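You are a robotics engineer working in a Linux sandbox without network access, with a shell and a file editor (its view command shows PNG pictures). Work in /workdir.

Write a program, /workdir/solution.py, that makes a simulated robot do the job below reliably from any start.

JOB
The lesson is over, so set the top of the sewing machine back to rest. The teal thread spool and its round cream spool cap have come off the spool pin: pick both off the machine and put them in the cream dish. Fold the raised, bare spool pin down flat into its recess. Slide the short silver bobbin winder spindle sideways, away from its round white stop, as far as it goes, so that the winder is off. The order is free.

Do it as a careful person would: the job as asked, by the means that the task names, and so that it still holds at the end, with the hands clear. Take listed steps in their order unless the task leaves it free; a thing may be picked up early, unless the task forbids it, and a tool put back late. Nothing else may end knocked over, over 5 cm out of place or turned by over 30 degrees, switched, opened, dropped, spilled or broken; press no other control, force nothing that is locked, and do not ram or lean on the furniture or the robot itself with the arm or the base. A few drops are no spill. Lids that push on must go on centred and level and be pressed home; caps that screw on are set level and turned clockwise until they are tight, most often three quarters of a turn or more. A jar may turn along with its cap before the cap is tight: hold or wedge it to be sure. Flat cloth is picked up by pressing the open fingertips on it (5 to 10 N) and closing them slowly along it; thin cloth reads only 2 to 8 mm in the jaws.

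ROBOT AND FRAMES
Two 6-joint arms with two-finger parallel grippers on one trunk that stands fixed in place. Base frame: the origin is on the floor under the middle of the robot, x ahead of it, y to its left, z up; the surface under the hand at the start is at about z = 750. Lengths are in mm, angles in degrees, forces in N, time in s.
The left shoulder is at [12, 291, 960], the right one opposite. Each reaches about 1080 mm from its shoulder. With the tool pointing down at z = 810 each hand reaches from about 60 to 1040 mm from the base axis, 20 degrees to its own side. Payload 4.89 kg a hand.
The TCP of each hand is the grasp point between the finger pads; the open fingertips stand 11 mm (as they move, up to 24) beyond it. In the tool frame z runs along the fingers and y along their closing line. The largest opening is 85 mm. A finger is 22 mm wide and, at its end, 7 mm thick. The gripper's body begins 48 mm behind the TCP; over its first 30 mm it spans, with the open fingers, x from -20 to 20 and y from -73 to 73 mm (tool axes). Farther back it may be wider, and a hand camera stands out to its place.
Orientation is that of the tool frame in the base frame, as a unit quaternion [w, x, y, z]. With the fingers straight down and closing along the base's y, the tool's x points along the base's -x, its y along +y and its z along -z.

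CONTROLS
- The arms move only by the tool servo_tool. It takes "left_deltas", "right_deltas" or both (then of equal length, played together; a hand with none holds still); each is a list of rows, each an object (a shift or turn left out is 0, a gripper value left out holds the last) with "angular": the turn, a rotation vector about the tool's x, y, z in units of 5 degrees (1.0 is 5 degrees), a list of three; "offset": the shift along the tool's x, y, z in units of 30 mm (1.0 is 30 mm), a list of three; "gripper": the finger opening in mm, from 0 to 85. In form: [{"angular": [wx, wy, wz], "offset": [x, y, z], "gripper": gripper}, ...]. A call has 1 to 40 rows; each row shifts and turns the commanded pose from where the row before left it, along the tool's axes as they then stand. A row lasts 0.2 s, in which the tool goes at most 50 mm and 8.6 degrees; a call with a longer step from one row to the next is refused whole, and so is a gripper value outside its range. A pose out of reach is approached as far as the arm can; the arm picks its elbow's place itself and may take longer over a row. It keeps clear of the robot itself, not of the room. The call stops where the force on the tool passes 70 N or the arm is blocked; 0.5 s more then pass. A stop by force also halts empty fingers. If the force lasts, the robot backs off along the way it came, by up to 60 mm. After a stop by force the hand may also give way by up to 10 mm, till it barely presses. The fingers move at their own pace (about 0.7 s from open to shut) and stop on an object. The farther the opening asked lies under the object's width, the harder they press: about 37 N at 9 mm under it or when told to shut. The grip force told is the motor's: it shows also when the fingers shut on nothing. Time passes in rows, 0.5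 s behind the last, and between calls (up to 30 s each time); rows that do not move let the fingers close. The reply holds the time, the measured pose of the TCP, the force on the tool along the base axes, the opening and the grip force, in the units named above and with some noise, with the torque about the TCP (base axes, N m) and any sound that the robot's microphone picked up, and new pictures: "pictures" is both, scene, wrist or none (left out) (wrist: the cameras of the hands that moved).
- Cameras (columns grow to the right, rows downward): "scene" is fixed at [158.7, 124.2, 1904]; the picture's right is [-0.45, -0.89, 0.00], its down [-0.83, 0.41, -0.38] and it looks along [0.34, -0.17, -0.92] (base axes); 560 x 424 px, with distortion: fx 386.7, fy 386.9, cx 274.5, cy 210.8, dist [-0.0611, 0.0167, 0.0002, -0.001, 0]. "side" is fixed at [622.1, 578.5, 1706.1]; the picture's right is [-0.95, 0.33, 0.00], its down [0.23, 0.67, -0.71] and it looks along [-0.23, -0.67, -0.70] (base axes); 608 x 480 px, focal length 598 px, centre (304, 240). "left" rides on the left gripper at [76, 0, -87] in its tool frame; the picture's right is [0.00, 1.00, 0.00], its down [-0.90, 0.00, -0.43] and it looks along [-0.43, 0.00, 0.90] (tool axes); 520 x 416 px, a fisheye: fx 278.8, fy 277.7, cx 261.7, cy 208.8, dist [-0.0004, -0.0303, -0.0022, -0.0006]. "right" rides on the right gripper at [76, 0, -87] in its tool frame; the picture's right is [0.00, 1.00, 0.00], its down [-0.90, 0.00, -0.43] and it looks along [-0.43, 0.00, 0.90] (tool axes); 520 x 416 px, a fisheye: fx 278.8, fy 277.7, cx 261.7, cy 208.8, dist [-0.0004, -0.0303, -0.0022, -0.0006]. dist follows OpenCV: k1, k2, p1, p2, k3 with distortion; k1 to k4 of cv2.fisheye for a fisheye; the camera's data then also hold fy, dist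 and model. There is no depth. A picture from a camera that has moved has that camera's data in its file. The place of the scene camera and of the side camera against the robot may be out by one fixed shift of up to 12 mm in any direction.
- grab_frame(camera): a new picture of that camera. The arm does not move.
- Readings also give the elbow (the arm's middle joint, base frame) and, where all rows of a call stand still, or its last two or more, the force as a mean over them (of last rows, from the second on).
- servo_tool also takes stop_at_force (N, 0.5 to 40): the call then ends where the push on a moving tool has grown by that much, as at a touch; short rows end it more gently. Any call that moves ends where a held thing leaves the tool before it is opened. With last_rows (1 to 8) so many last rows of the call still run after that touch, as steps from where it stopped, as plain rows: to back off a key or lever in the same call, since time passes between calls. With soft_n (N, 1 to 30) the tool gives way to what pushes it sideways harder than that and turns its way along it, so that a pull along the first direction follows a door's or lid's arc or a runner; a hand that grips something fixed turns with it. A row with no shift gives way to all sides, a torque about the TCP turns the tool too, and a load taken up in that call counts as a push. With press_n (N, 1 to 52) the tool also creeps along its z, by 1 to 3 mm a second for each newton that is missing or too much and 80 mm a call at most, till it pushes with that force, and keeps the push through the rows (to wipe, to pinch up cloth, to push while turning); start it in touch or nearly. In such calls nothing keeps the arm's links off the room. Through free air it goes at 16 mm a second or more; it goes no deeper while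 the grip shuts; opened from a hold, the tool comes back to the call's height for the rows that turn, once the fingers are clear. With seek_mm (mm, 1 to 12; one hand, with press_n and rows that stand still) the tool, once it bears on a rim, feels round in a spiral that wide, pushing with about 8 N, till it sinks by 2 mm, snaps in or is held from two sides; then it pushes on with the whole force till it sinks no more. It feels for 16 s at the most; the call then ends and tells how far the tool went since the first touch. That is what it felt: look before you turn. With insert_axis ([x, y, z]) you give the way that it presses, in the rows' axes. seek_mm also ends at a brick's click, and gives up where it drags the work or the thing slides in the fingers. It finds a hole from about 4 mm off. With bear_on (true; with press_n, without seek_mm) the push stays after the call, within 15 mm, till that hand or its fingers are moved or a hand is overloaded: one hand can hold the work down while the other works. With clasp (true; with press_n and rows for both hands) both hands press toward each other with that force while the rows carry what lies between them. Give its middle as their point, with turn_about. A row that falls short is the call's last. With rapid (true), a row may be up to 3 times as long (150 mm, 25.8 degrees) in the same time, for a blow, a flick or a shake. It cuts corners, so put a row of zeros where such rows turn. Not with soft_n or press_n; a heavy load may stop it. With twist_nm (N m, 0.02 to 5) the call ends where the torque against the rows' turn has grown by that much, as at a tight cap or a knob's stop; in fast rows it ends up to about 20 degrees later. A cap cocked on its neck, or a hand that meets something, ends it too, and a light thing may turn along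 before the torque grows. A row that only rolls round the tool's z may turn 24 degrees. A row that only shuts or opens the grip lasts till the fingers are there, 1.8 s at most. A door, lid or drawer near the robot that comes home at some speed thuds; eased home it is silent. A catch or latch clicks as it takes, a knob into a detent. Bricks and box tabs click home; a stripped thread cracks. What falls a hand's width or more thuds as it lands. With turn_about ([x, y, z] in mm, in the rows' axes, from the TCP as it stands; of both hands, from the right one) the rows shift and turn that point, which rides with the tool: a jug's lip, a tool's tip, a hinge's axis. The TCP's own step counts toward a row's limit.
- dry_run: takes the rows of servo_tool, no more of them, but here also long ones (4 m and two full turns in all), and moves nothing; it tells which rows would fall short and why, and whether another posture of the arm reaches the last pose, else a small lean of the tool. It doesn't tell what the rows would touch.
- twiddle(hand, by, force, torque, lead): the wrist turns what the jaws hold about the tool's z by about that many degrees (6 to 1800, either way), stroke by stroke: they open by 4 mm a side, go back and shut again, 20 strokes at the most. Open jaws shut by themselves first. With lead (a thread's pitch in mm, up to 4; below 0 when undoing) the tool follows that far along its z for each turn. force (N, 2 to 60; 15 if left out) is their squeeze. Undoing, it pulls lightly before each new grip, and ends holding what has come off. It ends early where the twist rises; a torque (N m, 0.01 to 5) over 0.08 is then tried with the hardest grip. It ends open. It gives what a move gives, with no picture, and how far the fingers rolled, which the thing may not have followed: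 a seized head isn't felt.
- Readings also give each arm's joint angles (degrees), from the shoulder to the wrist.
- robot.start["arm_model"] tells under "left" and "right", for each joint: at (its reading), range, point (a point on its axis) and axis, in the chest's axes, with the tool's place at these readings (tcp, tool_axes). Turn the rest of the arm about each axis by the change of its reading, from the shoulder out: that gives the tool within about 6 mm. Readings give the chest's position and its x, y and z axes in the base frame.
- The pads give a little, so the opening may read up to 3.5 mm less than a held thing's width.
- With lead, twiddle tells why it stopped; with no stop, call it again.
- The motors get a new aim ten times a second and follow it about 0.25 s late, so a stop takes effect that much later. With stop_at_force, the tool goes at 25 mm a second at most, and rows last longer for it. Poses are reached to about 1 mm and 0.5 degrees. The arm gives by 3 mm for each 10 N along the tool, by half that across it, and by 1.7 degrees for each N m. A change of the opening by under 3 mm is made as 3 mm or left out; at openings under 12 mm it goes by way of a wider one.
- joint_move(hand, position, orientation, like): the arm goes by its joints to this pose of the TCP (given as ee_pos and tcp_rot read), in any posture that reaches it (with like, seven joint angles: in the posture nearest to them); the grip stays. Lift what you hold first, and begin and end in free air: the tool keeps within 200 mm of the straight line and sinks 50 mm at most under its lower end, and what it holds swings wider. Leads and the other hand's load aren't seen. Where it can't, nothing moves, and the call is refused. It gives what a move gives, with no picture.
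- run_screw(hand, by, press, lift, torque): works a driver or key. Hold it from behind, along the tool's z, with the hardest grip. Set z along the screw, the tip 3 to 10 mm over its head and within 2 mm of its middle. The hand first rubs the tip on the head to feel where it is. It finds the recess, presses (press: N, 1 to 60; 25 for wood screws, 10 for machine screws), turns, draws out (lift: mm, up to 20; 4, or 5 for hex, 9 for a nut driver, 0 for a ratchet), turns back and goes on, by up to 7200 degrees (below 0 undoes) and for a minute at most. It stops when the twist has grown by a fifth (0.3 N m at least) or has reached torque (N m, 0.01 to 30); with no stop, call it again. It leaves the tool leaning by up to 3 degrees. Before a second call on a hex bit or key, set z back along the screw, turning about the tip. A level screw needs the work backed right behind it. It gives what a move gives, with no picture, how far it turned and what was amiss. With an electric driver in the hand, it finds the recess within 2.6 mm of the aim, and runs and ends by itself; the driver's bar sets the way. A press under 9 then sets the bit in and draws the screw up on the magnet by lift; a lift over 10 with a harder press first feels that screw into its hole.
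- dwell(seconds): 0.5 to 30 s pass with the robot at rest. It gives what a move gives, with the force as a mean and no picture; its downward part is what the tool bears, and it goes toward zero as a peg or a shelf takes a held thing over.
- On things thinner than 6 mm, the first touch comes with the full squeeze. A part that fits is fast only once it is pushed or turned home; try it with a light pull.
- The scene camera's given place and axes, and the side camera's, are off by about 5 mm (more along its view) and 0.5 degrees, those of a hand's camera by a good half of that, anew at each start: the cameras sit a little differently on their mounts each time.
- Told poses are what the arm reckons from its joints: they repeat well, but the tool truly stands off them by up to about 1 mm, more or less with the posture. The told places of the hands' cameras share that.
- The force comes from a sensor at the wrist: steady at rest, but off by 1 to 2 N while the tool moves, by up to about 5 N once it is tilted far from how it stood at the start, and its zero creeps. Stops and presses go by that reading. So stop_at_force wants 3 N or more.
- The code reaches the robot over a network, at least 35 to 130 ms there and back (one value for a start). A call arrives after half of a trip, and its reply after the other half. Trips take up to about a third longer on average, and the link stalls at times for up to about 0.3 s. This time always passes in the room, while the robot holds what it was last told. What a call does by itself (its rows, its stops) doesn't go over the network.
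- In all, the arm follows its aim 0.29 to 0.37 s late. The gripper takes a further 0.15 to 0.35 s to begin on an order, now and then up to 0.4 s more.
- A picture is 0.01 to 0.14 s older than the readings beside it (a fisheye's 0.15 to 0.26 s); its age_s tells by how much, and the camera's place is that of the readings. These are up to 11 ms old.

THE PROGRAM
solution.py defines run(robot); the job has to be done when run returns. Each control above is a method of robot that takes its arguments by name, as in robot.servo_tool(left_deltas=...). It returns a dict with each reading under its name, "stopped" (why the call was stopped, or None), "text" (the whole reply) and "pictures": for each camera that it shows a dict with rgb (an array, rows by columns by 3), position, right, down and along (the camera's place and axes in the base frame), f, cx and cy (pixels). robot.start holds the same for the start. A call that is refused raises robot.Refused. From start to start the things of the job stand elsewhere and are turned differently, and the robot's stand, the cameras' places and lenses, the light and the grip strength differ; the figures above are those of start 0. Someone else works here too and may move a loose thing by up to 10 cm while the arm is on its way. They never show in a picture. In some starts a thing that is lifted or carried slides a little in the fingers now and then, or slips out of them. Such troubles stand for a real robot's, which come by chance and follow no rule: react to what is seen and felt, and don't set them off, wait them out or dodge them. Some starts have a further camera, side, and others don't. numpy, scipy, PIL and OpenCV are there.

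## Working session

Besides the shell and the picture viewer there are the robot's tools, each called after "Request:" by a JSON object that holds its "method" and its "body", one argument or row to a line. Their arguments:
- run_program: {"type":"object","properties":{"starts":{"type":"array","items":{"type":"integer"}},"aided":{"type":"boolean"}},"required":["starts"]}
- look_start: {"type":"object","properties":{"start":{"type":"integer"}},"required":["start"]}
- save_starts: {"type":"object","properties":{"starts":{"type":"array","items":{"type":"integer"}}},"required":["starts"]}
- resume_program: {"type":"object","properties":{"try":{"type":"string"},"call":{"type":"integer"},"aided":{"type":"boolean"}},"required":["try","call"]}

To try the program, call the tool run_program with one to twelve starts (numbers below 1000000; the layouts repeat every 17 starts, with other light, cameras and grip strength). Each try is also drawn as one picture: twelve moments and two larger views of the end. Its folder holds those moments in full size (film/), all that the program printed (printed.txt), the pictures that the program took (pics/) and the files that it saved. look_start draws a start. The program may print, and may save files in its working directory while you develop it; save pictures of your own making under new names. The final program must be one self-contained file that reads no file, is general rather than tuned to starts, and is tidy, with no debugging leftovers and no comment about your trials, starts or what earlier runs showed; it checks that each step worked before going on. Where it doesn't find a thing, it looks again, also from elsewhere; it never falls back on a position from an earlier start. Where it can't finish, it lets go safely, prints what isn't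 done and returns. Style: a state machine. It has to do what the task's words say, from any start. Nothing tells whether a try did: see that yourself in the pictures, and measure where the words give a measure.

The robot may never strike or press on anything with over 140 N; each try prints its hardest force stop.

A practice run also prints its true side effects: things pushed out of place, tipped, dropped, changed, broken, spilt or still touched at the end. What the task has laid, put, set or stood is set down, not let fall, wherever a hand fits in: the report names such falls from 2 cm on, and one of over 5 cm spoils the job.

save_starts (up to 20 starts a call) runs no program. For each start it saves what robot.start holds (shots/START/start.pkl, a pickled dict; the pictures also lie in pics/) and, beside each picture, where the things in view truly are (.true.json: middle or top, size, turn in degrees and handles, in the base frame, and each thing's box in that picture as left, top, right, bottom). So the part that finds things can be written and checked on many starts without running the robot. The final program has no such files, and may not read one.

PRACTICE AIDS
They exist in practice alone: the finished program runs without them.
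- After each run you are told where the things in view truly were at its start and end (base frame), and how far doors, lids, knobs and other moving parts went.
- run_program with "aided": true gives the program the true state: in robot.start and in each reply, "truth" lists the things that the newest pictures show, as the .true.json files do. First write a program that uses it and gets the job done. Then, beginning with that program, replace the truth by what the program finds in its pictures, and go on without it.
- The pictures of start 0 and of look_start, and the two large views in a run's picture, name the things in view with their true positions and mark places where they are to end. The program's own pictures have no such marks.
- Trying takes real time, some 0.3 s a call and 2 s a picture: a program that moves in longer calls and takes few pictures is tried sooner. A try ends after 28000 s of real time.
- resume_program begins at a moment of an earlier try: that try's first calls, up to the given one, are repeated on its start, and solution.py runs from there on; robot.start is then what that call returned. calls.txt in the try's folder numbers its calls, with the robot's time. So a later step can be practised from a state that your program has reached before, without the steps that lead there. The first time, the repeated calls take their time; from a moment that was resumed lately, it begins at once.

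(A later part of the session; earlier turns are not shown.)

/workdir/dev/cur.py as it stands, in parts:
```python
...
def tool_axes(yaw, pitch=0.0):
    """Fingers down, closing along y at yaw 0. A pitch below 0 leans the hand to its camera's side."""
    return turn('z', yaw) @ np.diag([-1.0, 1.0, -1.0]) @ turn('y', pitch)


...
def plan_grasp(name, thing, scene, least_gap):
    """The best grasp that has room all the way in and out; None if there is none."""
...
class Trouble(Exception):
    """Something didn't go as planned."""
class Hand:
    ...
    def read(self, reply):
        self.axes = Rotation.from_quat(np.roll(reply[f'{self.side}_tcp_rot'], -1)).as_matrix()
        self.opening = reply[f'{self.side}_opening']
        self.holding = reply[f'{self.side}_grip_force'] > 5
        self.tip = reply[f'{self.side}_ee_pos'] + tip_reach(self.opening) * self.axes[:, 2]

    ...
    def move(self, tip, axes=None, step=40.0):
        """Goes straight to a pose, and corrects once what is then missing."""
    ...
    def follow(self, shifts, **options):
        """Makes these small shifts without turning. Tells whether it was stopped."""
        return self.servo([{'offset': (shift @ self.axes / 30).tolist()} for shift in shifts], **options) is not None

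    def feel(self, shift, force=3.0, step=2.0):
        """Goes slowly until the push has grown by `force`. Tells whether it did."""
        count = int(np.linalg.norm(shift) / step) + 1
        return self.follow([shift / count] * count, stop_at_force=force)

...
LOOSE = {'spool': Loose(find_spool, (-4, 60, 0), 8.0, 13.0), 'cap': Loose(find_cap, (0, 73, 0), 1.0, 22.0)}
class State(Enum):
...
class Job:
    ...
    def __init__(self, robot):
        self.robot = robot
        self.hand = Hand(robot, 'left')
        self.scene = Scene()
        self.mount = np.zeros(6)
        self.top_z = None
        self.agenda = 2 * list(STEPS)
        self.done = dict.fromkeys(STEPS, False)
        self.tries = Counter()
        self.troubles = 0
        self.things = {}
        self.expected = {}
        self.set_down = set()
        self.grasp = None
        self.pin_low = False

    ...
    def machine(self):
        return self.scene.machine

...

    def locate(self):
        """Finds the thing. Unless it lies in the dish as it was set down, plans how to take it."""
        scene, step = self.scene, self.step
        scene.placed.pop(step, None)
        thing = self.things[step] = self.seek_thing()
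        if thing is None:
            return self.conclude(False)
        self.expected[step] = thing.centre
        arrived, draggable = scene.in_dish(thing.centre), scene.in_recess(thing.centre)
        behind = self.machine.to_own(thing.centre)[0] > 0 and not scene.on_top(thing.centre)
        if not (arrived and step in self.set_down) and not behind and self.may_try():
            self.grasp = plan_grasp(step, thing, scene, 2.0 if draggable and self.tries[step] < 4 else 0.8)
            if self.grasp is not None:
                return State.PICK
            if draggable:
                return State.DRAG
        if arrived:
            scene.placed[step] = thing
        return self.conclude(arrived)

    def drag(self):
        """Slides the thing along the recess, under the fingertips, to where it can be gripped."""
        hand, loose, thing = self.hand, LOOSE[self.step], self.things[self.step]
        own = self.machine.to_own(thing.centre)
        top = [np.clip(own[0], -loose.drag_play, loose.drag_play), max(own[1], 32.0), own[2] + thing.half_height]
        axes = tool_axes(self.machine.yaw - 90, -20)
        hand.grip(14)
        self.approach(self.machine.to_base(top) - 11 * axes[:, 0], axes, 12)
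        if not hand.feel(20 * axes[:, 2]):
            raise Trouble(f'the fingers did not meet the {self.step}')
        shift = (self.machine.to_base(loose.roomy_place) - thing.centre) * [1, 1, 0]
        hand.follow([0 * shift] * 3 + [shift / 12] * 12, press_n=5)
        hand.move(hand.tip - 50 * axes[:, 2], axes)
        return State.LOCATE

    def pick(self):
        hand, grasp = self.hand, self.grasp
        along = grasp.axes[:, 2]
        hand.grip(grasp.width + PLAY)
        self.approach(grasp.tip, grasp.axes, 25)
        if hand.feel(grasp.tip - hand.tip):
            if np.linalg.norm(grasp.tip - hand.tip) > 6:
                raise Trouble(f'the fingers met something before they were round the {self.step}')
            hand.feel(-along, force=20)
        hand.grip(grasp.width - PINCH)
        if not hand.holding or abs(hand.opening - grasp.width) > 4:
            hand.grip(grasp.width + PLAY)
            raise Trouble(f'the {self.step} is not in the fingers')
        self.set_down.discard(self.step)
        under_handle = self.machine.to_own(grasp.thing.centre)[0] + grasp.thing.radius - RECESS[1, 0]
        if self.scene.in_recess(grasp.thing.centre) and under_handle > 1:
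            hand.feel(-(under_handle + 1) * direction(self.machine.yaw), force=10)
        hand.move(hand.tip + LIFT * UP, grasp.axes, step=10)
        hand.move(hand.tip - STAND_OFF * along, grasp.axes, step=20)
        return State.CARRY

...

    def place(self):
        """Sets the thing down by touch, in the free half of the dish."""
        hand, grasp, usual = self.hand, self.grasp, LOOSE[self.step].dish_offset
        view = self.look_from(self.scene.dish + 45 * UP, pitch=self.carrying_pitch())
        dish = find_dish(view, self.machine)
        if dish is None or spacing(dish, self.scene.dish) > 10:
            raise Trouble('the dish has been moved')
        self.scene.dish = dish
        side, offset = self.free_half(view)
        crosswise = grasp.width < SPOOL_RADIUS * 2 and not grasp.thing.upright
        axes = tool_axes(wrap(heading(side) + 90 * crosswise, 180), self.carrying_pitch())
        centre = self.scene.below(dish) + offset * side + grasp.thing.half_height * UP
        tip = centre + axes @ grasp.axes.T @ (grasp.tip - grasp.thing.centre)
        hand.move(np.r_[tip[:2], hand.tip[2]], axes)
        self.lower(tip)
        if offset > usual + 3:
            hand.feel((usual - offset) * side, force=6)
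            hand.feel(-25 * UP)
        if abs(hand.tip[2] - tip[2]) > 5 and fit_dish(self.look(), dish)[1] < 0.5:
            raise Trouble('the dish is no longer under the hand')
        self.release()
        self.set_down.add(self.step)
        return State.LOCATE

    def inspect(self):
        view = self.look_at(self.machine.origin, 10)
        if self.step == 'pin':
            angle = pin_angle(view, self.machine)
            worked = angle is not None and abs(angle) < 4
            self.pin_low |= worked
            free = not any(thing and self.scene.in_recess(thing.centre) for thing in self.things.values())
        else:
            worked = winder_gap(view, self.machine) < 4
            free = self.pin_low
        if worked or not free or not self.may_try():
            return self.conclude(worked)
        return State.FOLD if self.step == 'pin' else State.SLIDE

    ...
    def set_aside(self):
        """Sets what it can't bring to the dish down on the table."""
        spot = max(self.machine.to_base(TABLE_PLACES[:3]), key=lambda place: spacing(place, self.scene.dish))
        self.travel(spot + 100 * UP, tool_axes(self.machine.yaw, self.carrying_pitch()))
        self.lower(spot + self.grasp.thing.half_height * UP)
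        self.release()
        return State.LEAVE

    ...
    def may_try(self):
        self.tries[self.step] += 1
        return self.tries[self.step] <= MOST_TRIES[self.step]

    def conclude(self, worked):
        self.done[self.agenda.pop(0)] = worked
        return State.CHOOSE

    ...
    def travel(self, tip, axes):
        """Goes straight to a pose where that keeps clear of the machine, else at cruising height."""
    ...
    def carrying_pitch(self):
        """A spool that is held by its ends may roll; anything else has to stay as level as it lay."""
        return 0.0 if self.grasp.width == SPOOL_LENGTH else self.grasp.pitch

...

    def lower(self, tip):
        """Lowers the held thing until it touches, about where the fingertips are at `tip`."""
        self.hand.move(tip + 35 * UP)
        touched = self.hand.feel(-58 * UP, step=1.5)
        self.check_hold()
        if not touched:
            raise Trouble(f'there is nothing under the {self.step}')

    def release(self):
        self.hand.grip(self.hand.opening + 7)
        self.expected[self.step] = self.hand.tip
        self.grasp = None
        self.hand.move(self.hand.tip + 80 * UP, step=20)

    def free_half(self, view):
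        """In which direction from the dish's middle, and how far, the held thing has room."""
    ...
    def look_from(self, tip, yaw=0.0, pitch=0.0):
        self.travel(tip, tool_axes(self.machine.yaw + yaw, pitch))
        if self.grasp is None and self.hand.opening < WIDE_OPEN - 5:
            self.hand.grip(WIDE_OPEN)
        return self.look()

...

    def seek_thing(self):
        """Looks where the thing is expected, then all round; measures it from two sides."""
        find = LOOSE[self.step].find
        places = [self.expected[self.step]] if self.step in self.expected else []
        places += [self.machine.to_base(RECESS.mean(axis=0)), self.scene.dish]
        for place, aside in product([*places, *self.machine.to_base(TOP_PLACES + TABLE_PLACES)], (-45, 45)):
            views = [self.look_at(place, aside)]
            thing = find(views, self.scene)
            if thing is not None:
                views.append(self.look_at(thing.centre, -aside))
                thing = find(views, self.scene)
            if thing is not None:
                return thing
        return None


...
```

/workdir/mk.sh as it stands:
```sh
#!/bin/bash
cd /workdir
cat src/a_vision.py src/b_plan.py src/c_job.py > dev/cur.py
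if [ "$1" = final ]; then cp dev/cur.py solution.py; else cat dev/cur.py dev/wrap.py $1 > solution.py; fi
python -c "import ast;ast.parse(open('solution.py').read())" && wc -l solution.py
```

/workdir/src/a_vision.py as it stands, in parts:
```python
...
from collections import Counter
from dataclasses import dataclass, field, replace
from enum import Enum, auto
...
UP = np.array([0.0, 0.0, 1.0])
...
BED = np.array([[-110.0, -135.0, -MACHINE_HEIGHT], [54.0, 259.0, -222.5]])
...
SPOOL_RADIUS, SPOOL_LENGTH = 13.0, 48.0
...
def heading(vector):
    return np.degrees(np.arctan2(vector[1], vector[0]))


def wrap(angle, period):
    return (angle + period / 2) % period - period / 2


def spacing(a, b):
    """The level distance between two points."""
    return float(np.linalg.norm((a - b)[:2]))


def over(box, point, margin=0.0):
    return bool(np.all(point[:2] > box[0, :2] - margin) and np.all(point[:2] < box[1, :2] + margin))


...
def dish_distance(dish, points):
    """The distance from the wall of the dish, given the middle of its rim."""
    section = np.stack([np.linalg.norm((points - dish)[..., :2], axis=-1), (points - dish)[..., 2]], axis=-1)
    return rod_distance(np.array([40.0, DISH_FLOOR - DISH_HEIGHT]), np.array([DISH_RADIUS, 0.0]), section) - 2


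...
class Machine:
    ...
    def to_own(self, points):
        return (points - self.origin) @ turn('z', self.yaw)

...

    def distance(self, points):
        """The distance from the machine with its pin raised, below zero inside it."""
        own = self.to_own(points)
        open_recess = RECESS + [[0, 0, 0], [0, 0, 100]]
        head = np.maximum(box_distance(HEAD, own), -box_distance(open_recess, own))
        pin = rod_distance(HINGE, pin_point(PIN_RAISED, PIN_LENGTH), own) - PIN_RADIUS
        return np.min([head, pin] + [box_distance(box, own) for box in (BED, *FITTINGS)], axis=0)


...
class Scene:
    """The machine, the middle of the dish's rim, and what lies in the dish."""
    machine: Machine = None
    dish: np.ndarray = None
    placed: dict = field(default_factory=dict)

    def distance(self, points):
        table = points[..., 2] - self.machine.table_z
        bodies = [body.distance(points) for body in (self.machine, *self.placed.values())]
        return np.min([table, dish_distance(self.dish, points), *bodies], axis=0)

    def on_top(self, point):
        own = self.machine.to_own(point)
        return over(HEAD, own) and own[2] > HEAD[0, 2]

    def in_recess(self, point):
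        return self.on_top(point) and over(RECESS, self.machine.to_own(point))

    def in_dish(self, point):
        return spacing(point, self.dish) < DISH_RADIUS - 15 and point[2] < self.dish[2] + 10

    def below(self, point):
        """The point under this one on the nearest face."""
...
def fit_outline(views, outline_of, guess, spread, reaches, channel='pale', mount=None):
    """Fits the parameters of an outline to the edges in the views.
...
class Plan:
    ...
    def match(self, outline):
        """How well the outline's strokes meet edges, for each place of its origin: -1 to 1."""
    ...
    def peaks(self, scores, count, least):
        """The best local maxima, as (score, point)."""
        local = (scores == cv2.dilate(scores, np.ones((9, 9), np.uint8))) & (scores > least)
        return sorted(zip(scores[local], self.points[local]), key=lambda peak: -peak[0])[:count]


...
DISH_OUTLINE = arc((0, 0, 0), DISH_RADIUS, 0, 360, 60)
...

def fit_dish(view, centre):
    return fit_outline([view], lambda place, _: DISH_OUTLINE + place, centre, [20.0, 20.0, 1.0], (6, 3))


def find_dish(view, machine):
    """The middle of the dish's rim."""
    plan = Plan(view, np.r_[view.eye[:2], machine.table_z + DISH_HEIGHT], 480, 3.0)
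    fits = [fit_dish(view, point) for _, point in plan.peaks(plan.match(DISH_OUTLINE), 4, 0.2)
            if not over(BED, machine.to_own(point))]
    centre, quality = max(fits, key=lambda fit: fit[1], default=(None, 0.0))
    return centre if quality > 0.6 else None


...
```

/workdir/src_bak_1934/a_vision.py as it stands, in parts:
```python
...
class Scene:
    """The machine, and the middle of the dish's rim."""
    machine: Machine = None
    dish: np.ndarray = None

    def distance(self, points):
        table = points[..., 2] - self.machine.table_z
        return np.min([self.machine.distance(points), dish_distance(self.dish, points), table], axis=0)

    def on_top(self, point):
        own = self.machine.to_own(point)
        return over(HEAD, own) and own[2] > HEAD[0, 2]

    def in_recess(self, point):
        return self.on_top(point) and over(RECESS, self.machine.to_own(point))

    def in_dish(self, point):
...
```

View /tmp/a.png

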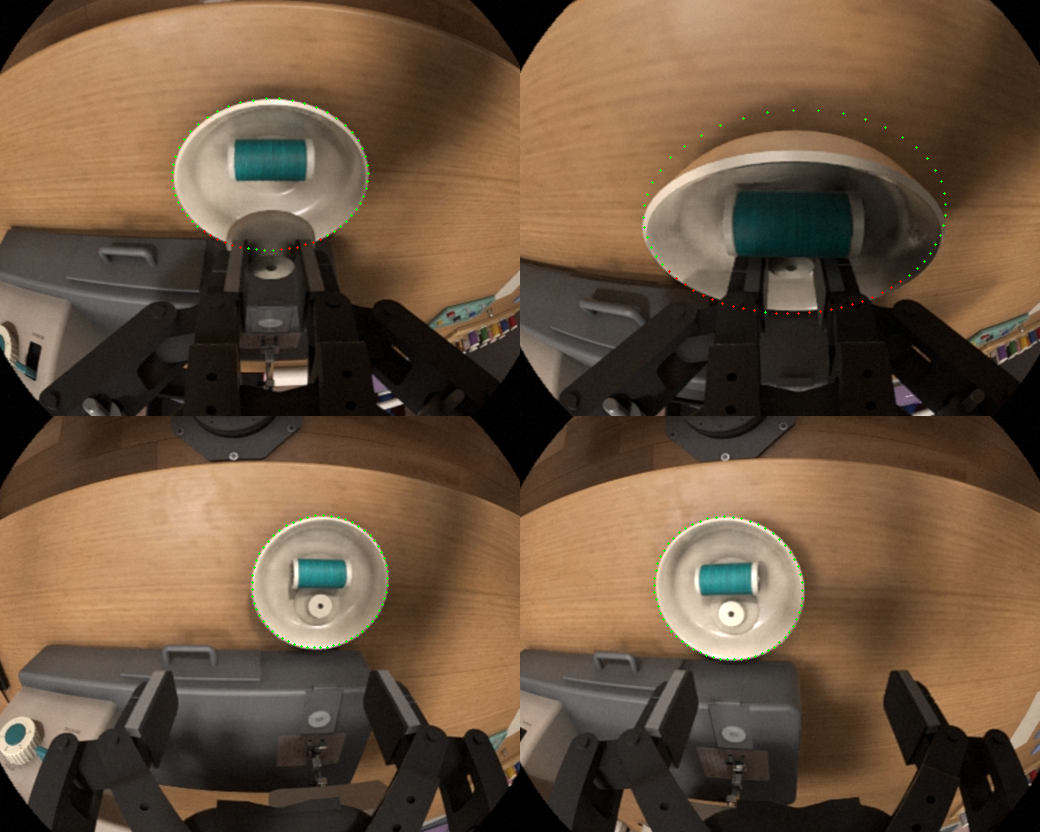

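```bash
cd /workdir && python - <<'E'
def sub(path, old, new):
    s=open(path).read(); assert s.count(old)==1, (path, old, s.count(old)); open(path,'w').write(s.replace(old,new))
A='src/a_vision.py'; B='src/b_plan.py'; C='src/c_job.py'
sub(A,"dataclass, field, replace","dataclass, replace")
sub(A,'''
    def distance(self, points):
        along = np.abs((points - self.centre) @ self.axis)
        aside = np.linalg.norm(np.cross(points - self.centre, self.axis), axis=-1)
        return np.maximum(along - self.length / 2, aside - self.radius)
''','')
sub(A,'''    """The machine, the middle of the dish's rim, and what lies in the dish."""
    machine: Machine = None
    dish: np.ndarray = None
    placed: dict = field(default_factory=dict)

    def distance(self, points):
        table = points[..., 2] - self.machine.table_z
        bodies = [body.distance(points) for body in (self.machine, *self.placed.values())]
        return np.min([table, dish_distance(self.dish, points), *bodies], axis=0)
''','''    """The machine, and the middle of the dish's rim."""
    machine: Machine = None
    dish: np.ndarray = None

    def distance(self, points):
        table = points[..., 2] - self.machine.table_z
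        return np.min([self.machine.distance(points), dish_distance(self.dish, points), table], axis=0)
''')
sub(A,'''def fit_dish(view, centre):
    return fit_outline([view], lambda place, _: DISH_OUTLINE + place, centre, [20.0, 20.0, 1.0], (6, 3))


''','')
sub(A,'''    fits = [fit_dish(view, point) for _, point in plan.peaks(plan.match(DISH_OUTLINE), 4, 0.2)
            if not over(BED, machine.to_own(point))]
''','''    fits = [fit_outline([view], lambda place, _: DISH_OUTLINE + place, point, [20.0, 20.0, 1.0], (6, 3))
            for _, point in plan.peaks(plan.match(DISH_OUTLINE), 4, 0.2) if not over(BED, machine.to_own(point))]
''')
s=open(C).read()
i=s.index("    def locate(self):"); j=s.index("    def drag(self):")
s=s[:i]+'''    def locate(self):
        """Finds the thing. Unless it lies in the dish, plans how to take it."""
        thing = self.things[self.step] = self.seek_thing()
        if thing is None:
            return self.conclude(False)
        self.expected[self.step] = thing.centre
        if self.scene.in_dish(thing.centre):
            return self.conclude(True)
        behind = self.machine.to_own(thing.centre)[0] > 0 and not self.scene.on_top(thing.centre)
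        if behind or not self.may_try():
            return self.conclude(False)
        draggable = self.scene.in_recess(thing.centre)
        least_gap = 2.0 if draggable and self.tries[self.step] < 4 else 0.8
        self.grasp = plan_grasp(self.step, thing, self.scene, least_gap)
        if self.grasp is not None:
            return State.PICK
        return State.DRAG if draggable else self.conclude(False)

'''+s[j:]
i=s.index("    def place(self):"); j=s.index("    def inspect(self):")
s=s[:i]+'''    def place(self):
        """Sets the thing down by touch, in the free half of the dish."""
        hand, grasp, usual = self.hand, self.grasp, LOOSE[self.step].dish_offset
        side, offset = self.free_half(self.confirm_dish())
        crosswise = grasp.width < SPOOL_RADIUS * 2 and not grasp.thing.upright
        axes = tool_axes(wrap(heading(side) + 90 * crosswise, 180), self.carrying_pitch())
        centre = self.scene.below(self.scene.dish) + offset * side + grasp.thing.half_height * UP
        tip = centre + axes @ grasp.axes.T @ (grasp.tip - grasp.thing.centre)
        self.lower(tip, axes)
        if offset > usual + 3:
            hand.feel((usual - offset) * side, force=6)
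            hand.feel(-25 * UP)
        if abs(hand.tip[2] - tip[2]) > 5:
            hand.move(hand.tip + 45 * UP, step=20)
            self.confirm_dish()
            self.lower(tip, axes)
        self.release()
        return State.LOCATE

'''+s[j:]
open(C,'w').write(s)
sub(C,"        self.set_down = set()\n","")
sub(C,"        self.set_down.discard(self.step)\n","")
sub(C,"        hand.move(hand.tip - 50 * axes[:, 2], axes)\n","        hand.follow([-25 * axes[:, 2]] * 2)\n")
sub(C,'''        self.travel(spot + 100 * UP, tool_axes(self.machine.yaw, self.carrying_pitch()))
        self.lower(spot + self.grasp.thing.half_height * UP)
''','''        axes = tool_axes(self.machine.yaw, self.carrying_pitch())
        self.travel(spot + 100 * UP, axes)
        self.lower(spot + self.grasp.thing.half_height * UP, axes)
''')
sub(C,'''    def lower(self, tip):
        """Lowers the held thing until it touches, about where the fingertips are at `tip`."""
        self.hand.move(tip + 35 * UP)
''','''    def lower(self, tip, axes):
        """Lowers the held thing until it touches, about where the fingertips are at `tip`."""
        self.hand.move(np.r_[tip[:2], self.hand.tip[2]], axes)
        self.hand.move(tip + 35 * UP, axes)
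''')
sub(C,'''    def seek_thing(self):
''','''    def confirm_dish(self):
        """Looks at the dish from close above it. Returns the view."""
        view = self.look_from(self.scene.dish + 45 * UP, pitch=self.carrying_pitch())
        dish = find_dish(view, self.machine)
        if dish is None or spacing(dish, self.scene.dish) > 10:
            raise Trouble('the dish has been moved')
        self.scene.dish = dish
        return view

    def seek_thing(self):
''')
E
./mk.sh && python -m pyflakes dev/cur.py 2>&1 | head; awk 'length>120{print FILENAME": "FNR": "length}' dev/cur.py; cat dev/sum.py
```

```text
1158 solution.py
python3.13: No module named pyflakes
import sys,glob,re
for d in sorted(glob.glob('/workdir/runs/%s_*'%sys.argv[1]),key=lambda s:int(s.split('start')[1])):
    L=open(d+'/msg.txt').read().split('\n'); out=[]
    for l in L:
        if re.match('(DRAG|PICK|PLACE|FOLD|SLIDE|RECOVER|SURVEY|SET_A)',l): out.append(l.split()[0])
        m=re.match(r'  # found own \[(.*?)\] from dish \[(.*?)\] head (\S+) rise (\S+) err ?(.*)',l)
        if m:
            o=[float(x) for x in m[1].split()]; e=[float(x) for x in m[2].split()]
            out.append('(%.0f,%.0f,%.0f)'%tuple(o) if abs(e[0])+abs(e[1])>70 else 'd(%.0f,%.0f,%.0f)'%tuple(e))
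        elif l.startswith('  # found'): out.append('NONE')
        if l.startswith('  !'): out.append(l.strip())
        m=re.match(r'  # (pin_angle|winder_gap) (\S+)',l)
        if m: out.append(m[1][0]+'='+m[2][:4])
        m=re.match(r'  # machine (.*) mount',l)
        if m: out.append(m[1].replace('  ',' '))
    print(d.split('/')[-1],' '.join(out))
```

Request:
{"method": "run_program", "body": {
  "starts": [101,2345,77777,31416,500123,8642,913,260001,4242,999001,15873,640]
}}

```text
start 101: the program ran to its end; ended at 241 s after 168 calls; force stops 0; side effects: none; picture: runs/021_start101/film.png
truly, at the start (base frame, mm): spool cap middle [678.0, 129.0, 1025.0], turned 90.0 degrees; button dish middle [451.0, -24.0, 767.0], turned 55.0 degrees; thread spool middle [676.0, 71.0, 1030.0], turned 180.0 degrees; spool pin middle [678.0, 45.0, 1080.0], turned to 80.0 degrees (shut 0.0, open 80.0); bobbin winder middle [644.0, -19.0, 1045.0], slid to 7.0 (shut 0.0, open 7.0); winder spindle middle [644.0, -19.0, 1054.0], turned to 0.0 degrees (shut 0.0, open 360.0); stitch width dial middle [609.0, 7.0, 1020.0], turned to -0.0 degrees (shut 0.0, open 88.0); thread tension dial middle [608.0, 205.0, 1020.0], turned to 41.1 degrees (shut 0.0, open 110.0); stitch length dial middle [581.0, 10.0, 984.0], turned to 100.0 degrees (shut 0.0, open 200.0); needle position dial middle [608.0, 118.0, 1020.0], turned to 24.0 degrees (shut 0.0, open 48.0)
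truly, at the end (base frame, mm): spool cap middle [472.0, -25.0, 764.0], turned 99.0 degrees; button dish middle [451.0, -24.0, 767.0], turned 56.0 degrees; thread spool middle [437.0, -25.0, 770.0], turned 0.0 degrees; spool pin middle [678.0, 77.0, 1042.0], turned to -0.0 degrees (shut 0.0, open 80.0); bobbin winder middle [644.0, -12.0, 1045.0], slid to 0.0 (shut 0.0, open 7.0); needle position dial middle [608.0, 118.0, 1020.0], turned to 24.0 degrees (shut 0.0, open 48.0); winder spindle middle [644.0, -12.0, 1054.0], turned to 1.0 degrees (shut 0.0, open 360.0); stitch width dial middle [609.0, 7.0, 1020.0], turned to -0.0 degrees (shut 0.0, open 88.0); thread tension dial middle [608.0, 205.0, 1020.0], turned to 41.1 degrees (shut 0.0, open 110.0); carrying handle middle [691.0, 107.0, 1040.0], turned to -0.0 degrees (shut 0.0, open 90.0); stitch length dial middle [581.0, 10.0, 984.0], turned to 100.0 degrees (shut 0.0, open 200.0); thread take-up lever middle [591.0, 251.0, 1022.0], slid to 0.2 (shut 0.0, open 34.0); reverse lever middle [582.0, 27.0, 910.0], slid to -0.0 (shut 0.0, open 20.0); handwheel middle [654.0, -103.0, 987.0], turned to 0.0 degrees (shut 0.0, open 360.0); stitch selector dial middle [581.0, -21.0, 904.0], turned to 60.0 degrees (shut 0.0, open 180.0); sewing machine middle [650.0, 100.0, 902.0], turned -90.0 degrees
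truly, parts that move: spool pin turns from 0 (shut) to 80 (open) degrees: 80 at the start, -0 to 80 on the way, -0 at the end; bobbin winder slides from 0 (shut) to 7 (open) mm: 7 at the start, -0 to 7 on the way, 0 at the end; winder spindle turns from 0 (shut) to 360 (open) degrees: 0 at the start, 0 to 1.1 on the way, 1 at the end; stitch width dial turns from 0 (shut) to 88 (open) degrees: -0 at the start, -0 to -0 on the way, -0 at the end; thread tension dial turns from 0 (shut) to 110 (open) degrees: 41.1 at the start, 41.1 to 41.1 on the way, 41.1 at the end; stitch length dial turns from 0 (shut) to 200 (open) degrees: 100 at the start, 100 to 100 on the way, 100 at the end; needle position dial turns from 0 (shut) to 48 (open) degrees: 24 at the start, 24 to 24 on the way, 24 at the end; carrying handle turns from 0 (shut) to 90 (open) degrees: -0 at the start, -0 to -0 on the way, -0 at the end
All done.

start 2345: the program ran to its end; ended at 255 s after 168 calls; force stops 0; side effects: none; picture: runs/021_start2345/film.png
truly, at the start (base frame, mm): spool cap middle [678.0, 129.0, 1025.0], turned 90.0 degrees; button dish middle [451.0, -24.0, 767.0], turned 55.0 degrees; thread spool middle [676.0, 71.0, 1030.0], turned 180.0 degrees; spool pin middle [678.0, 45.0, 1080.0], turned to 80.0 degrees (shut 0.0, open 80.0); thread tension dial middle [608.0, 205.0, 1020.0], turned to 41.1 degrees (shut 0.0, open 110.0); needle position dial middle [608.0, 118.0, 1020.0], turned to 24.0 degrees (shut 0.0, open 48.0); winder spindle middle [644.0, -19.0, 1054.0], turned to 0.0 degrees (shut 0.0, open 360.0); stitch width dial middle [609.0, 7.0, 1020.0], turned to -0.0 degrees (shut 0.0, open 88.0); stitch length dial middle [581.0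, 10.0, 984.0], turned to 100.0 degrees (shut 0.0, open 200.0); carrying handle middle [691.0, 107.0, 1040.0], turned to -0.0 degrees (shut 0.0, open 90.0); handwheel middle [654.0, -103.0, 987.0], turned to -0.0 degrees (shut 0.0, open 360.0)
truly, at the end (base frame, mm): spool cap middle [472.0, -24.0, 764.0], turned 96.0 degrees; button dish middle [451.0, -24.0, 767.0], turned 55.0 degrees; thread spool middle [436.0, -24.0, 770.0], turned 1.0 degrees; spool pin middle [678.0, 77.0, 1042.0], turned to -0.0 degrees (shut 0.0, open 80.0); bobbin winder middle [644.0, -12.0, 1045.0], slid to 0.0 (shut 0.0, open 7.0); needle position dial middle [608.0, 118.0, 1020.0], turned to 24.0 degrees (shut 0.0, open 48.0); winder spindle middle [644.0, -12.0, 1054.0], turned to 0.1 degrees (shut 0.0, open 360.0); stitch width dial middle [609.0, 7.0, 1020.0], turned to -0.0 degrees (shut 0.0, open 88.0); thread tension dial middle [608.0, 205.0, 1020.0], turned to 41.1 degrees (shut 0.0, open 110.0); carrying handle middle [691.0, 107.0, 1040.0], turned to -0.0 degrees (shut 0.0, open 90.0); stitch length dial middle [581.0, 10.0, 984.0], turned to 100.0 degrees (shut 0.0, open 200.0); thread take-up lever middle [591.0, 251.0, 1022.0], slid to 0.2 (shut 0.0, open 34.0); reverse lever middle [582.0, 27.0, 910.0], slid to -0.0 (shut 0.0, open 20.0); handwheel middle [654.0, -103.0, 987.0], turned to 0.0 degrees (shut 0.0, open 360.0); stitch selector dial middle [581.0, -21.0, 904.0], turned to 60.0 degrees (shut 0.0, open 180.0); sewing machine middle [650.0, 100.0, 902.0], turned -90.0 degrees
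truly, parts that move: spool pin turns from 0 (shut) to 80 (open) degrees: 80 at the start, -0 to 80 on the way, -0 at the end; thread tension dial turns from 0 (shut) to 110 (open) degrees: 41.1 at the start, 41.1 to 41.1 on the way, 41.1 at the end; needle position dial turns from 0 (shut) to 48 (open) degrees: 24 at the start, 24 to 24 on the way, 24 at the end; winder spindle turns from 0 (shut) to 360 (open) degrees: 0 at the start, 0 to 0.1 on the way, 0.1 at the end; stitch width dial turns from 0 (shut) to 88 (open) degrees: -0 at the start, -0 to -0 on the way, -0 at the end; stitch length dial turns from 0 (shut) to 200 (open) degrees: 100 at the start, 100 to 100 on the way, 100 at the end; carrying handle turns from 0 (shut) to 90 (open) degrees: -0 at the start, -0 to -0 on the way, -0 at the end; handwheel turns from 0 (shut) to 360 (open) degrees: -0 at the start, -0 to -0 on the way, 0 at the end
All done.

start 77777: the program ran to its end; ended at 248 s after 170 calls; force stops 0; side effects: none; picture: runs/021_start77777/film.png
truly, at the start (base frame, mm): spool cap middle [628.0, 29.0, 1025.0], turned 90.0 degrees; button dish middle [403.0, -52.0, 767.0], turned 50.0 degrees; thread spool middle [626.0, -29.0, 1031.0], turned 180.0 degrees; spool pin middle [628.0, -55.0, 1080.0], turned to 80.0 degrees (shut 0.0, open 80.0); thread tension dial middle [558.0, 105.0, 1020.0], turned to 41.1 degrees (shut 0.0, open 110.0); needle position dial middle [558.0, 18.0, 1020.0], turned to 24.0 degrees (shut 0.0, open 48.0); winder spindle middle [594.0, -119.0, 1054.0], turned to 0.0 degrees (shut 0.0, open 360.0); stitch width dial middle [559.0, -93.0, 1020.0], turned to -0.0 degrees (shut 0.0, open 88.0); carrying handle middle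 [641.0, 7.0, 1040.0], turned to -0.0 degrees (shut 0.0, open 90.0); stitch length dial middle [531.0, -90.0, 984.0], turned to 100.0 degrees (shut 0.0, open 200.0); handwheel middle [604.0, -203.0, 987.0], turned to -0.0 degrees (shut 0.0, open 360.0)
truly, at the end (base frame, mm): spool cap middle [422.0, -52.0, 764.0], turned 84.0 degrees; button dish middle [403.0, -52.0, 767.0], turned 51.0 degrees; thread spool middle [387.0, -52.0, 770.0], turned 1.0 degrees; spool pin middle [628.0, -23.0, 1042.0], turned to -0.0 degrees (shut 0.0, open 80.0); bobbin winder middle [594.0, -112.0, 1045.0], slid to 0.0 (shut 0.0, open 7.0); needle position dial middle [558.0, 18.0, 1020.0], turned to 24.0 degrees (shut 0.0, open 48.0); winder spindle middle [594.0, -112.0, 1054.0], turned to 0.0 degrees (shut 0.0, open 360.0); stitch width dial middle [559.0, -93.0, 1020.0], turned to -0.0 degrees (shut 0.0, open 88.0); thread tension dial middle [558.0, 105.0, 1020.0], turned to 41.1 degrees (shut 0.0, open 110.0); carrying handle middle [641.0, 7.0, 1040.0], turned to -0.0 degrees (shut 0.0, open 90.0); stitch length dial middle [531.0, -90.0, 984.0], turned to 100.0 degrees (shut 0.0, open 200.0); thread take-up lever middle [541.0, 151.0, 1022.0], slid to 0.2 (shut 0.0, open 34.0); reverse lever middle [532.0, -73.0, 910.0], slid to -0.0 (shut 0.0, open 20.0); handwheel middle [604.0, -203.0, 987.0], turned to 0.0 degrees (shut 0.0, open 360.0); stitch selector dial middle [531.0, -121.0, 904.0], turned to 60.0 degrees (shut 0.0, open 180.0); sewing machine middle [600.0, 0.0, 902.0], turned -90.0 degrees
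truly, parts that move: spool pin turns from 0 (shut) to 80 (open) degrees: 80 at the start, -0 to 80 on the way, -0 at the end; thread tension dial turns from 0 (shut) to 110 (open) degrees: 41.1 at the start, 41.1 to 41.1 on the way, 41.1 at the end; needle position dial turns from 0 (shut) to 48 (open) degrees: 24 at the start, 24 to 24 on the way, 24 at the end; winder spindle turns from 0 (shut) to 360 (open) degrees: 0 at the start, 0 to 0.1 on the way, 0 at the end; stitch width dial turns from 0 (shut) to 88 (open) degrees: -0 at the start, -0 to -0 on the way, -0 at the end; carrying handle turns from 0 (shut) to 90 (open) degrees: -0 at the start, -0 to -0 on the way, -0 at the end; stitch length dial turns from 0 (shut) to 200 (open) degrees: 100 at the start, 100 to 100 on the way, 100 at the end; handwheel turns from 0 (shut) to 360 (open) degrees: -0 at the start, -0 to -0 on the way, 0 at the end
All done.

start 31416: the program ran to its end; ended at 253 s after 170 calls; force stops 0; side effects: none; picture: runs/021_start31416/film.png
truly, at the start (base frame, mm): spool cap middle [628.0, 79.0, 1025.0], turned 90.0 degrees; button dish middle [394.0, 108.0, 767.0], turned 24.0 degrees; thread spool middle [626.0, 21.0, 1030.0], turned 180.0 degrees; spool pin middle [628.0, -5.0, 1080.0], turned to 80.0 degrees (shut 0.0, open 80.0); thread tension dial middle [558.0, 155.0, 1020.0], turned to 41.1 degrees (shut 0.0, open 110.0); needle position dial middle [558.0, 68.0, 1020.0], turned to 24.0 degrees (shut 0.0, open 48.0); winder spindle middle [594.0, -69.0, 1054.0], turned to 0.0 degrees (shut 0.0, open 360.0); stitch width dial middle [559.0, -43.0, 1020.0], turned to -0.0 degrees (shut 0.0, open 88.0); stitch length dial middle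 [531.0, -40.0, 984.0], turned to 100.0 degrees (shut 0.0, open 200.0); carrying handle middle [641.0, 57.0, 1040.0], turned to -0.0 degrees (shut 0.0, open 90.0); handwheel middle [604.0, -153.0, 987.0], turned to -0.0 degrees (shut 0.0, open 360.0); stitch selector dial middle [531.0, -71.0, 904.0], turned to 60.0 degrees (shut 0.0, open 180.0); reverse lever middle [532.0, -23.0, 910.0], slid to -0.0 (shut 0.0, open 20.0)
truly, at the end (base frame, mm): spool cap middle [414.0, 110.0, 764.0], turned 88.0 degrees; button dish middle [394.0, 109.0, 767.0], turned 25.0 degrees; thread spool middle [379.0, 109.0, 769.0], turned 0.0 degrees; spool pin middle [629.0, 27.0, 1042.0], turned to -0.0 degrees (shut 0.0, open 80.0); bobbin winder middle [594.0, -63.0, 1045.0], slid to 0.0 (shut 0.0, open 7.0); needle position dial middle [559.0, 68.0, 1020.0], turned to 24.0 degrees (shut 0.0, open 48.0); winder spindle middle [594.0, -63.0, 1054.0], turned to 3.4 degrees (shut 0.0, open 360.0); stitch width dial middle [559.0, -43.0, 1020.0], turned to -0.0 degrees (shut 0.0, open 88.0); thread tension dial middle [558.0, 155.0, 1020.0], turned to 41.1 degrees (shut 0.0, open 110.0); carrying handle middle [641.0, 57.0, 1040.0], turned to -0.0 degrees (shut 0.0, open 90.0); thread take-up lever middle [541.0, 201.0, 1022.0], slid to 0.2 (shut 0.0, open 34.0); stitch length dial middle [531.0, -40.0, 984.0], turned to 100.0 degrees (shut 0.0, open 200.0); reverse lever middle [532.0, -23.0, 910.0], slid to -0.0 (shut 0.0, open 20.0); handwheel middle [605.0, -153.0, 987.0], turned to -0.0 degrees (shut 0.0, open 360.0); stitch selector dial middle [531.0, -71.0, 904.0], turned to 60.0 degrees (shut 0.0, open 180.0); sewing machine middle [600.0, 50.0, 902.0], turned -90.0 degrees
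truly, parts that move: spool pin turns from 0 (shut) to 80 (open) degrees: 80 at the start, -0 to 80 on the way, -0 at the end; thread tension dial turns from 0 (shut) to 110 (open) degrees: 41.1 at the start, 41.1 to 41.1 on the way, 41.1 at the end; needle position dial turns from 0 (shut) to 48 (open) degrees: 24 at the start, 24 to 24 on the way, 24 at the end; winder spindle turns from 0 (shut) to 360 (open) degrees: 0 at the start, 0 to 3.5 on the way, 3.4 at the end; stitch width dial turns from 0 (shut) to 88 (open) degrees: -0 at the start, -0 to -0 on the way, -0 at the end; stitch length dial turns from 0 (shut) to 200 (open) degrees: 100 at the start, 100 to 100 on the way, 100 at the end; carrying handle turns from 0 (shut) to 90 (open) degrees: -0 at the start, -0 to -0 on the way, -0 at the end; handwheel turns from 0 (shut) to 360 (open) degrees: -0 at the start, -0 to -0 on the way, -0 at the end
All done.

start 500123: the program ran to its end; ended at 255 s after 169 calls; force stops 0; side effects: none; picture: runs/021_start500123/film.png
truly, at the start (base frame, mm): spool cap middle [628.0, 79.0, 1025.0], turned 90.0 degrees; button dish middle [394.0, 108.0, 767.0], turned 24.0 degrees; thread spool middle [626.0, 21.0, 1031.0], turned 180.0 degrees; spool pin middle [628.0, -5.0, 1080.0], turned to 80.0 degrees (shut 0.0, open 80.0); bobbin winder middle [594.0, -69.0, 1045.0], slid to 7.0 (shut 0.0, open 7.0); winder spindle middle [594.0, -69.0, 1054.0], turned to 0.0 degrees (shut 0.0, open 360.0); stitch width dial middle [559.0, -43.0, 1020.0], turned to -0.0 degrees (shut 0.0, open 88.0); thread tension dial middle [558.0, 155.0, 1020.0], turned to 41.1 degrees (shut 0.0, open 110.0); stitch length dial middle [531.0, -40.0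, 984.0], turned to 100.0 degrees (shut 0.0, open 200.0); needle position dial middle [558.0, 68.0, 1020.0], turned to 24.0 degrees (shut 0.0, open 48.0); handwheel middle [604.0, -153.0, 987.0], turned to -0.0 degrees (shut 0.0, open 360.0); carrying handle middle [641.0, 57.0, 1040.0], turned to -0.0 degrees (shut 0.0, open 90.0); stitch selector dial middle [531.0, -71.0, 904.0], turned to 60.0 degrees (shut 0.0, open 180.0); reverse lever middle [532.0, -23.0, 910.0], slid to -0.0 (shut 0.0, open 20.0)
truly, at the end (base frame, mm): spool cap middle [415.0, 105.0, 764.0], turned 92.0 degrees; button dish middle [394.0, 106.0, 767.0], turned 23.0 degrees; thread spool middle [380.0, 106.0, 770.0], turned 180.0 degrees; spool pin middle [628.0, 27.0, 1042.0], turned to -0.0 degrees (shut 0.0, open 80.0); bobbin winder middle [594.0, -62.0, 1045.0], slid to 0.0 (shut 0.0, open 7.0); needle position dial middle [558.0, 68.0, 1020.0], turned to 24.0 degrees (shut 0.0, open 48.0); winder spindle middle [594.0, -62.0, 1054.0], turned to 1.0 degrees (shut 0.0, open 360.0); stitch width dial middle [559.0, -43.0, 1020.0], turned to -0.0 degrees (shut 0.0, open 88.0); thread tension dial middle [558.0, 155.0, 1020.0], turned to 41.1 degrees (shut 0.0, open 110.0); carrying handle middle [641.0, 57.0, 1040.0], turned to -0.0 degrees (shut 0.0, open 90.0); stitch length dial middle [531.0, -40.0, 984.0], turned to 100.0 degrees (shut 0.0, open 200.0); thread take-up lever middle [541.0, 201.0, 1022.0], slid to 0.2 (shut 0.0, open 34.0); reverse lever middle [532.0, -23.0, 910.0], slid to -0.0 (shut 0.0, open 20.0); handwheel middle [605.0, -153.0, 987.0], turned to 0.0 degrees (shut 0.0, open 360.0); stitch selector dial middle [531.0, -71.0, 904.0], turned to 60.0 degrees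 (shut 0.0, open 180.0); sewing machine middle [600.0, 50.0, 902.0], turned -90.0 degrees
truly, parts that move: spool pin turns from 0 (shut) to 80 (open) degrees: 80 at the start, -0 to 80 on the way, -0 at the end; bobbin winder slides from 0 (shut) to 7 (open) mm: 7 at the start, -0 to 7 on the way, 0 at the end; winder spindle turns from 0 (shut) to 360 (open) degrees: 0 at the start, 0 to 1.1 on the way, 1 at the end; stitch width dial turns from 0 (shut) to 88 (open) degrees: -0 at the start, -0 to -0 on the way, -0 at the end; thread tension dial turns from 0 (shut) to 110 (open) degrees: 41.1 at the start, 41.1 to 41.1 on the way, 41.1 at the end; stitch length dial turns from 0 (shut) to 200 (open) degrees: 100 at the start, 100 to 100 on the way, 100 at the end; needle position dial turns from 0 (shut) to 48 (open) degrees: 24 at the start, 24 to 24 on the way, 24 at the end; handwheel turns from 0 (shut) to 360 (open) degrees: -0 at the start, -0 to -0 on the way, 0 at the end
All done.

start 8642: the program ran to its end; ended at 249 s after 170 calls; force stops 0; side effects: none; picture: runs/021_start8642/film.png
truly, at the start (base frame, mm): spool cap middle [678.0, 29.0, 1025.0], turned 90.0 degrees; button dish middle [459.0, 43.0, 767.0], turned 65.0 degrees; thread spool middle [676.0, -29.0, 1030.0], turned 180.0 degrees; spool pin middle [678.0, -55.0, 1080.0], turned to 80.0 degrees (shut 0.0, open 80.0); thread tension dial middle [608.0, 105.0, 1020.0], turned to 41.1 degrees (shut 0.0, open 110.0); needle position dial middle [608.0, 18.0, 1020.0], turned to 24.0 degrees (shut 0.0, open 48.0); winder spindle middle [644.0, -119.0, 1054.0], turned to 0.0 degrees (shut 0.0, open 360.0); stitch width dial middle [609.0, -93.0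, 1020.0], turned to -0.0 degrees (shut 0.0, open 88.0); stitch length dial middle [581.0, -90.0, 984.0], turned to 100.0 degrees (shut 0.0, open 200.0); carrying handle middle [691.0, 7.0, 1040.0], turned to -0.0 degrees (shut 0.0, open 90.0); handwheel middle [654.0, -203.0, 987.0], turned to -0.0 degrees (shut 0.0, open 360.0)
truly, at the end (base frame, mm): spool cap middle [479.0, 42.0, 764.0], turned 100.0 degrees; button dish middle [459.0, 43.0, 767.0], turned 65.0 degrees; thread spool middle [443.0, 44.0, 770.0], turned -2.0 degrees; spool pin middle [678.0, -23.0, 1042.0], turned to -0.0 degrees (shut 0.0, open 80.0); bobbin winder middle [644.0, -112.0, 1045.0], slid to 0.0 (shut 0.0, open 7.0); needle position dial middle [608.0, 18.0, 1020.0], turned to 24.0 degrees (shut 0.0, open 48.0); winder spindle middle [644.0, -112.0, 1054.0], turned to -0.2 degrees (shut 0.0, open 360.0); stitch width dial middle [609.0, -93.0, 1020.0], turned to -0.0 degrees (shut 0.0, open 88.0); thread tension dial middle [608.0, 105.0, 1020.0], turned to 41.1 degrees (shut 0.0, open 110.0); carrying handle middle [691.0, 7.0, 1040.0], turned to -0.0 degrees (shut 0.0, open 90.0); stitch length dial middle [581.0, -90.0, 984.0], turned to 100.0 degrees (shut 0.0, open 200.0); thread take-up lever middle [591.0, 151.0, 1022.0], slid to 0.2 (shut 0.0, open 34.0); reverse lever middle [582.0, -73.0, 910.0], slid to -0.0 (shut 0.0, open 20.0); handwheel middle [654.0, -203.0, 987.0], turned to 0.0 degrees (shut 0.0, open 360.0); stitch selector dial middle [581.0, -121.0, 904.0], turned to 60.0 degrees (shut 0.0, open 180.0); sewing machine middle [650.0, 0.0, 902.0], turned -90.0 degrees
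truly, parts that move: spool pin turns from 0 (shut) to 80 (open) degrees: 80 at the start, -0 to 80 on the way, -0 at the end; thread tension dial turns from 0 (shut) to 110 (open) degrees: 41.1 at the start, 41.1 to 41.1 on the way, 41.1 at the end; needle position dial turns from 0 (shut) to 48 (open) degrees: 24 at the start, 24 to 24 on the way, 24 at the end; winder spindle turns from 0 (shut) to 360 (open) degrees: 0 at the start, -0.2 to 0 on the way, -0.2 at the end; stitch width dial turns from 0 (shut) to 88 (open) degrees: -0 at the start, -0 to -0 on the way, -0 at the end; stitch length dial turns from 0 (shut) to 200 (open) degrees: 100 at the start, 100 to 100 on the way, 100 at the end; carrying handle turns from 0 (shut) to 90 (open) degrees: -0 at the start, -0 to -0 on the way, -0 at the end; handwheel turns from 0 (shut) to 360 (open) degrees: -0 at the start, -0 to -0 on the way, 0 at the end
All done.

start 913: the program ran to its end; ended at 266 s after 171 calls; force stops 0; side effects: none; picture: runs/021_start913/film.png
truly, at the start (base frame, mm): spool cap middle [678.0, 29.0, 1025.0], turned 90.0 degrees; button dish middle [479.0, -56.0, 767.0], turned 101.0 degrees; thread spool middle [676.0, -29.0, 1030.0], turned 180.0 degrees; spool pin middle [678.0, -55.0, 1080.0], turned to 80.0 degrees (shut 0.0, open 80.0); bobbin winder middle [644.0, -119.0, 1045.0], slid to 7.0 (shut 0.0, open 7.0); thread tension dial middle [608.0, 105.0, 1020.0], turned to 41.1 degrees (shut 0.0, open 110.0); needle position dial middle [608.0, 18.0, 1020.0], turned to 24.0 degrees (shut 0.0, open 48.0); stitch width dial middle [609.0, -93.0, 1020.0], turned to -0.0 degrees (shut 0.0, open 88.0); carrying handle middle [691.0, 7.0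, 1040.0], turned to -0.0 degrees (shut 0.0, open 90.0); winder spindle middle [644.0, -119.0, 1054.0], turned to 0.0 degrees (shut 0.0, open 360.0); stitch length dial middle [581.0, -90.0, 984.0], turned to 100.0 degrees (shut 0.0, open 200.0)
truly, at the end (base frame, mm): spool cap middle [501.0, -56.0, 764.0], turned 85.0 degrees; button dish middle [479.0, -56.0, 767.0], turned 101.0 degrees; thread spool middle [467.0, -56.0, 770.0], turned 0.0 degrees; spool pin middle [678.0, -23.0, 1042.0], turned to -0.0 degrees (shut 0.0, open 80.0); bobbin winder middle [644.0, -113.0, 1045.0], slid to 0.0 (shut 0.0, open 7.0); needle position dial middle [609.0, 18.0, 1020.0], turned to 24.0 degrees (shut 0.0, open 48.0); winder spindle middle [644.0, -113.0, 1054.0], turned to -2.1 degrees (shut 0.0, open 360.0); stitch width dial middle [609.0, -93.0, 1020.0], turned to -0.0 degrees (shut 0.0, open 88.0); thread tension dial middle [608.0, 105.0, 1020.0], turned to 41.1 degrees (shut 0.0, open 110.0); carrying handle middle [691.0, 7.0, 1040.0], turned to -0.0 degrees (shut 0.0, open 90.0); stitch length dial middle [581.0, -90.0, 984.0], turned to 100.0 degrees (shut 0.0, open 200.0); thread take-up lever middle [591.0, 151.0, 1022.0], slid to 0.2 (shut 0.0, open 34.0); reverse lever middle [582.0, -73.0, 910.0], slid to -0.0 (shut 0.0, open 20.0); handwheel middle [655.0, -203.0, 987.0], turned to 0.0 degrees (shut 0.0, open 360.0); stitch selector dial middle [581.0, -121.0, 904.0], turned to 60.0 degrees (shut 0.0, open 180.0); sewing machine middle [650.0, 0.0, 902.0], turned -90.0 degrees
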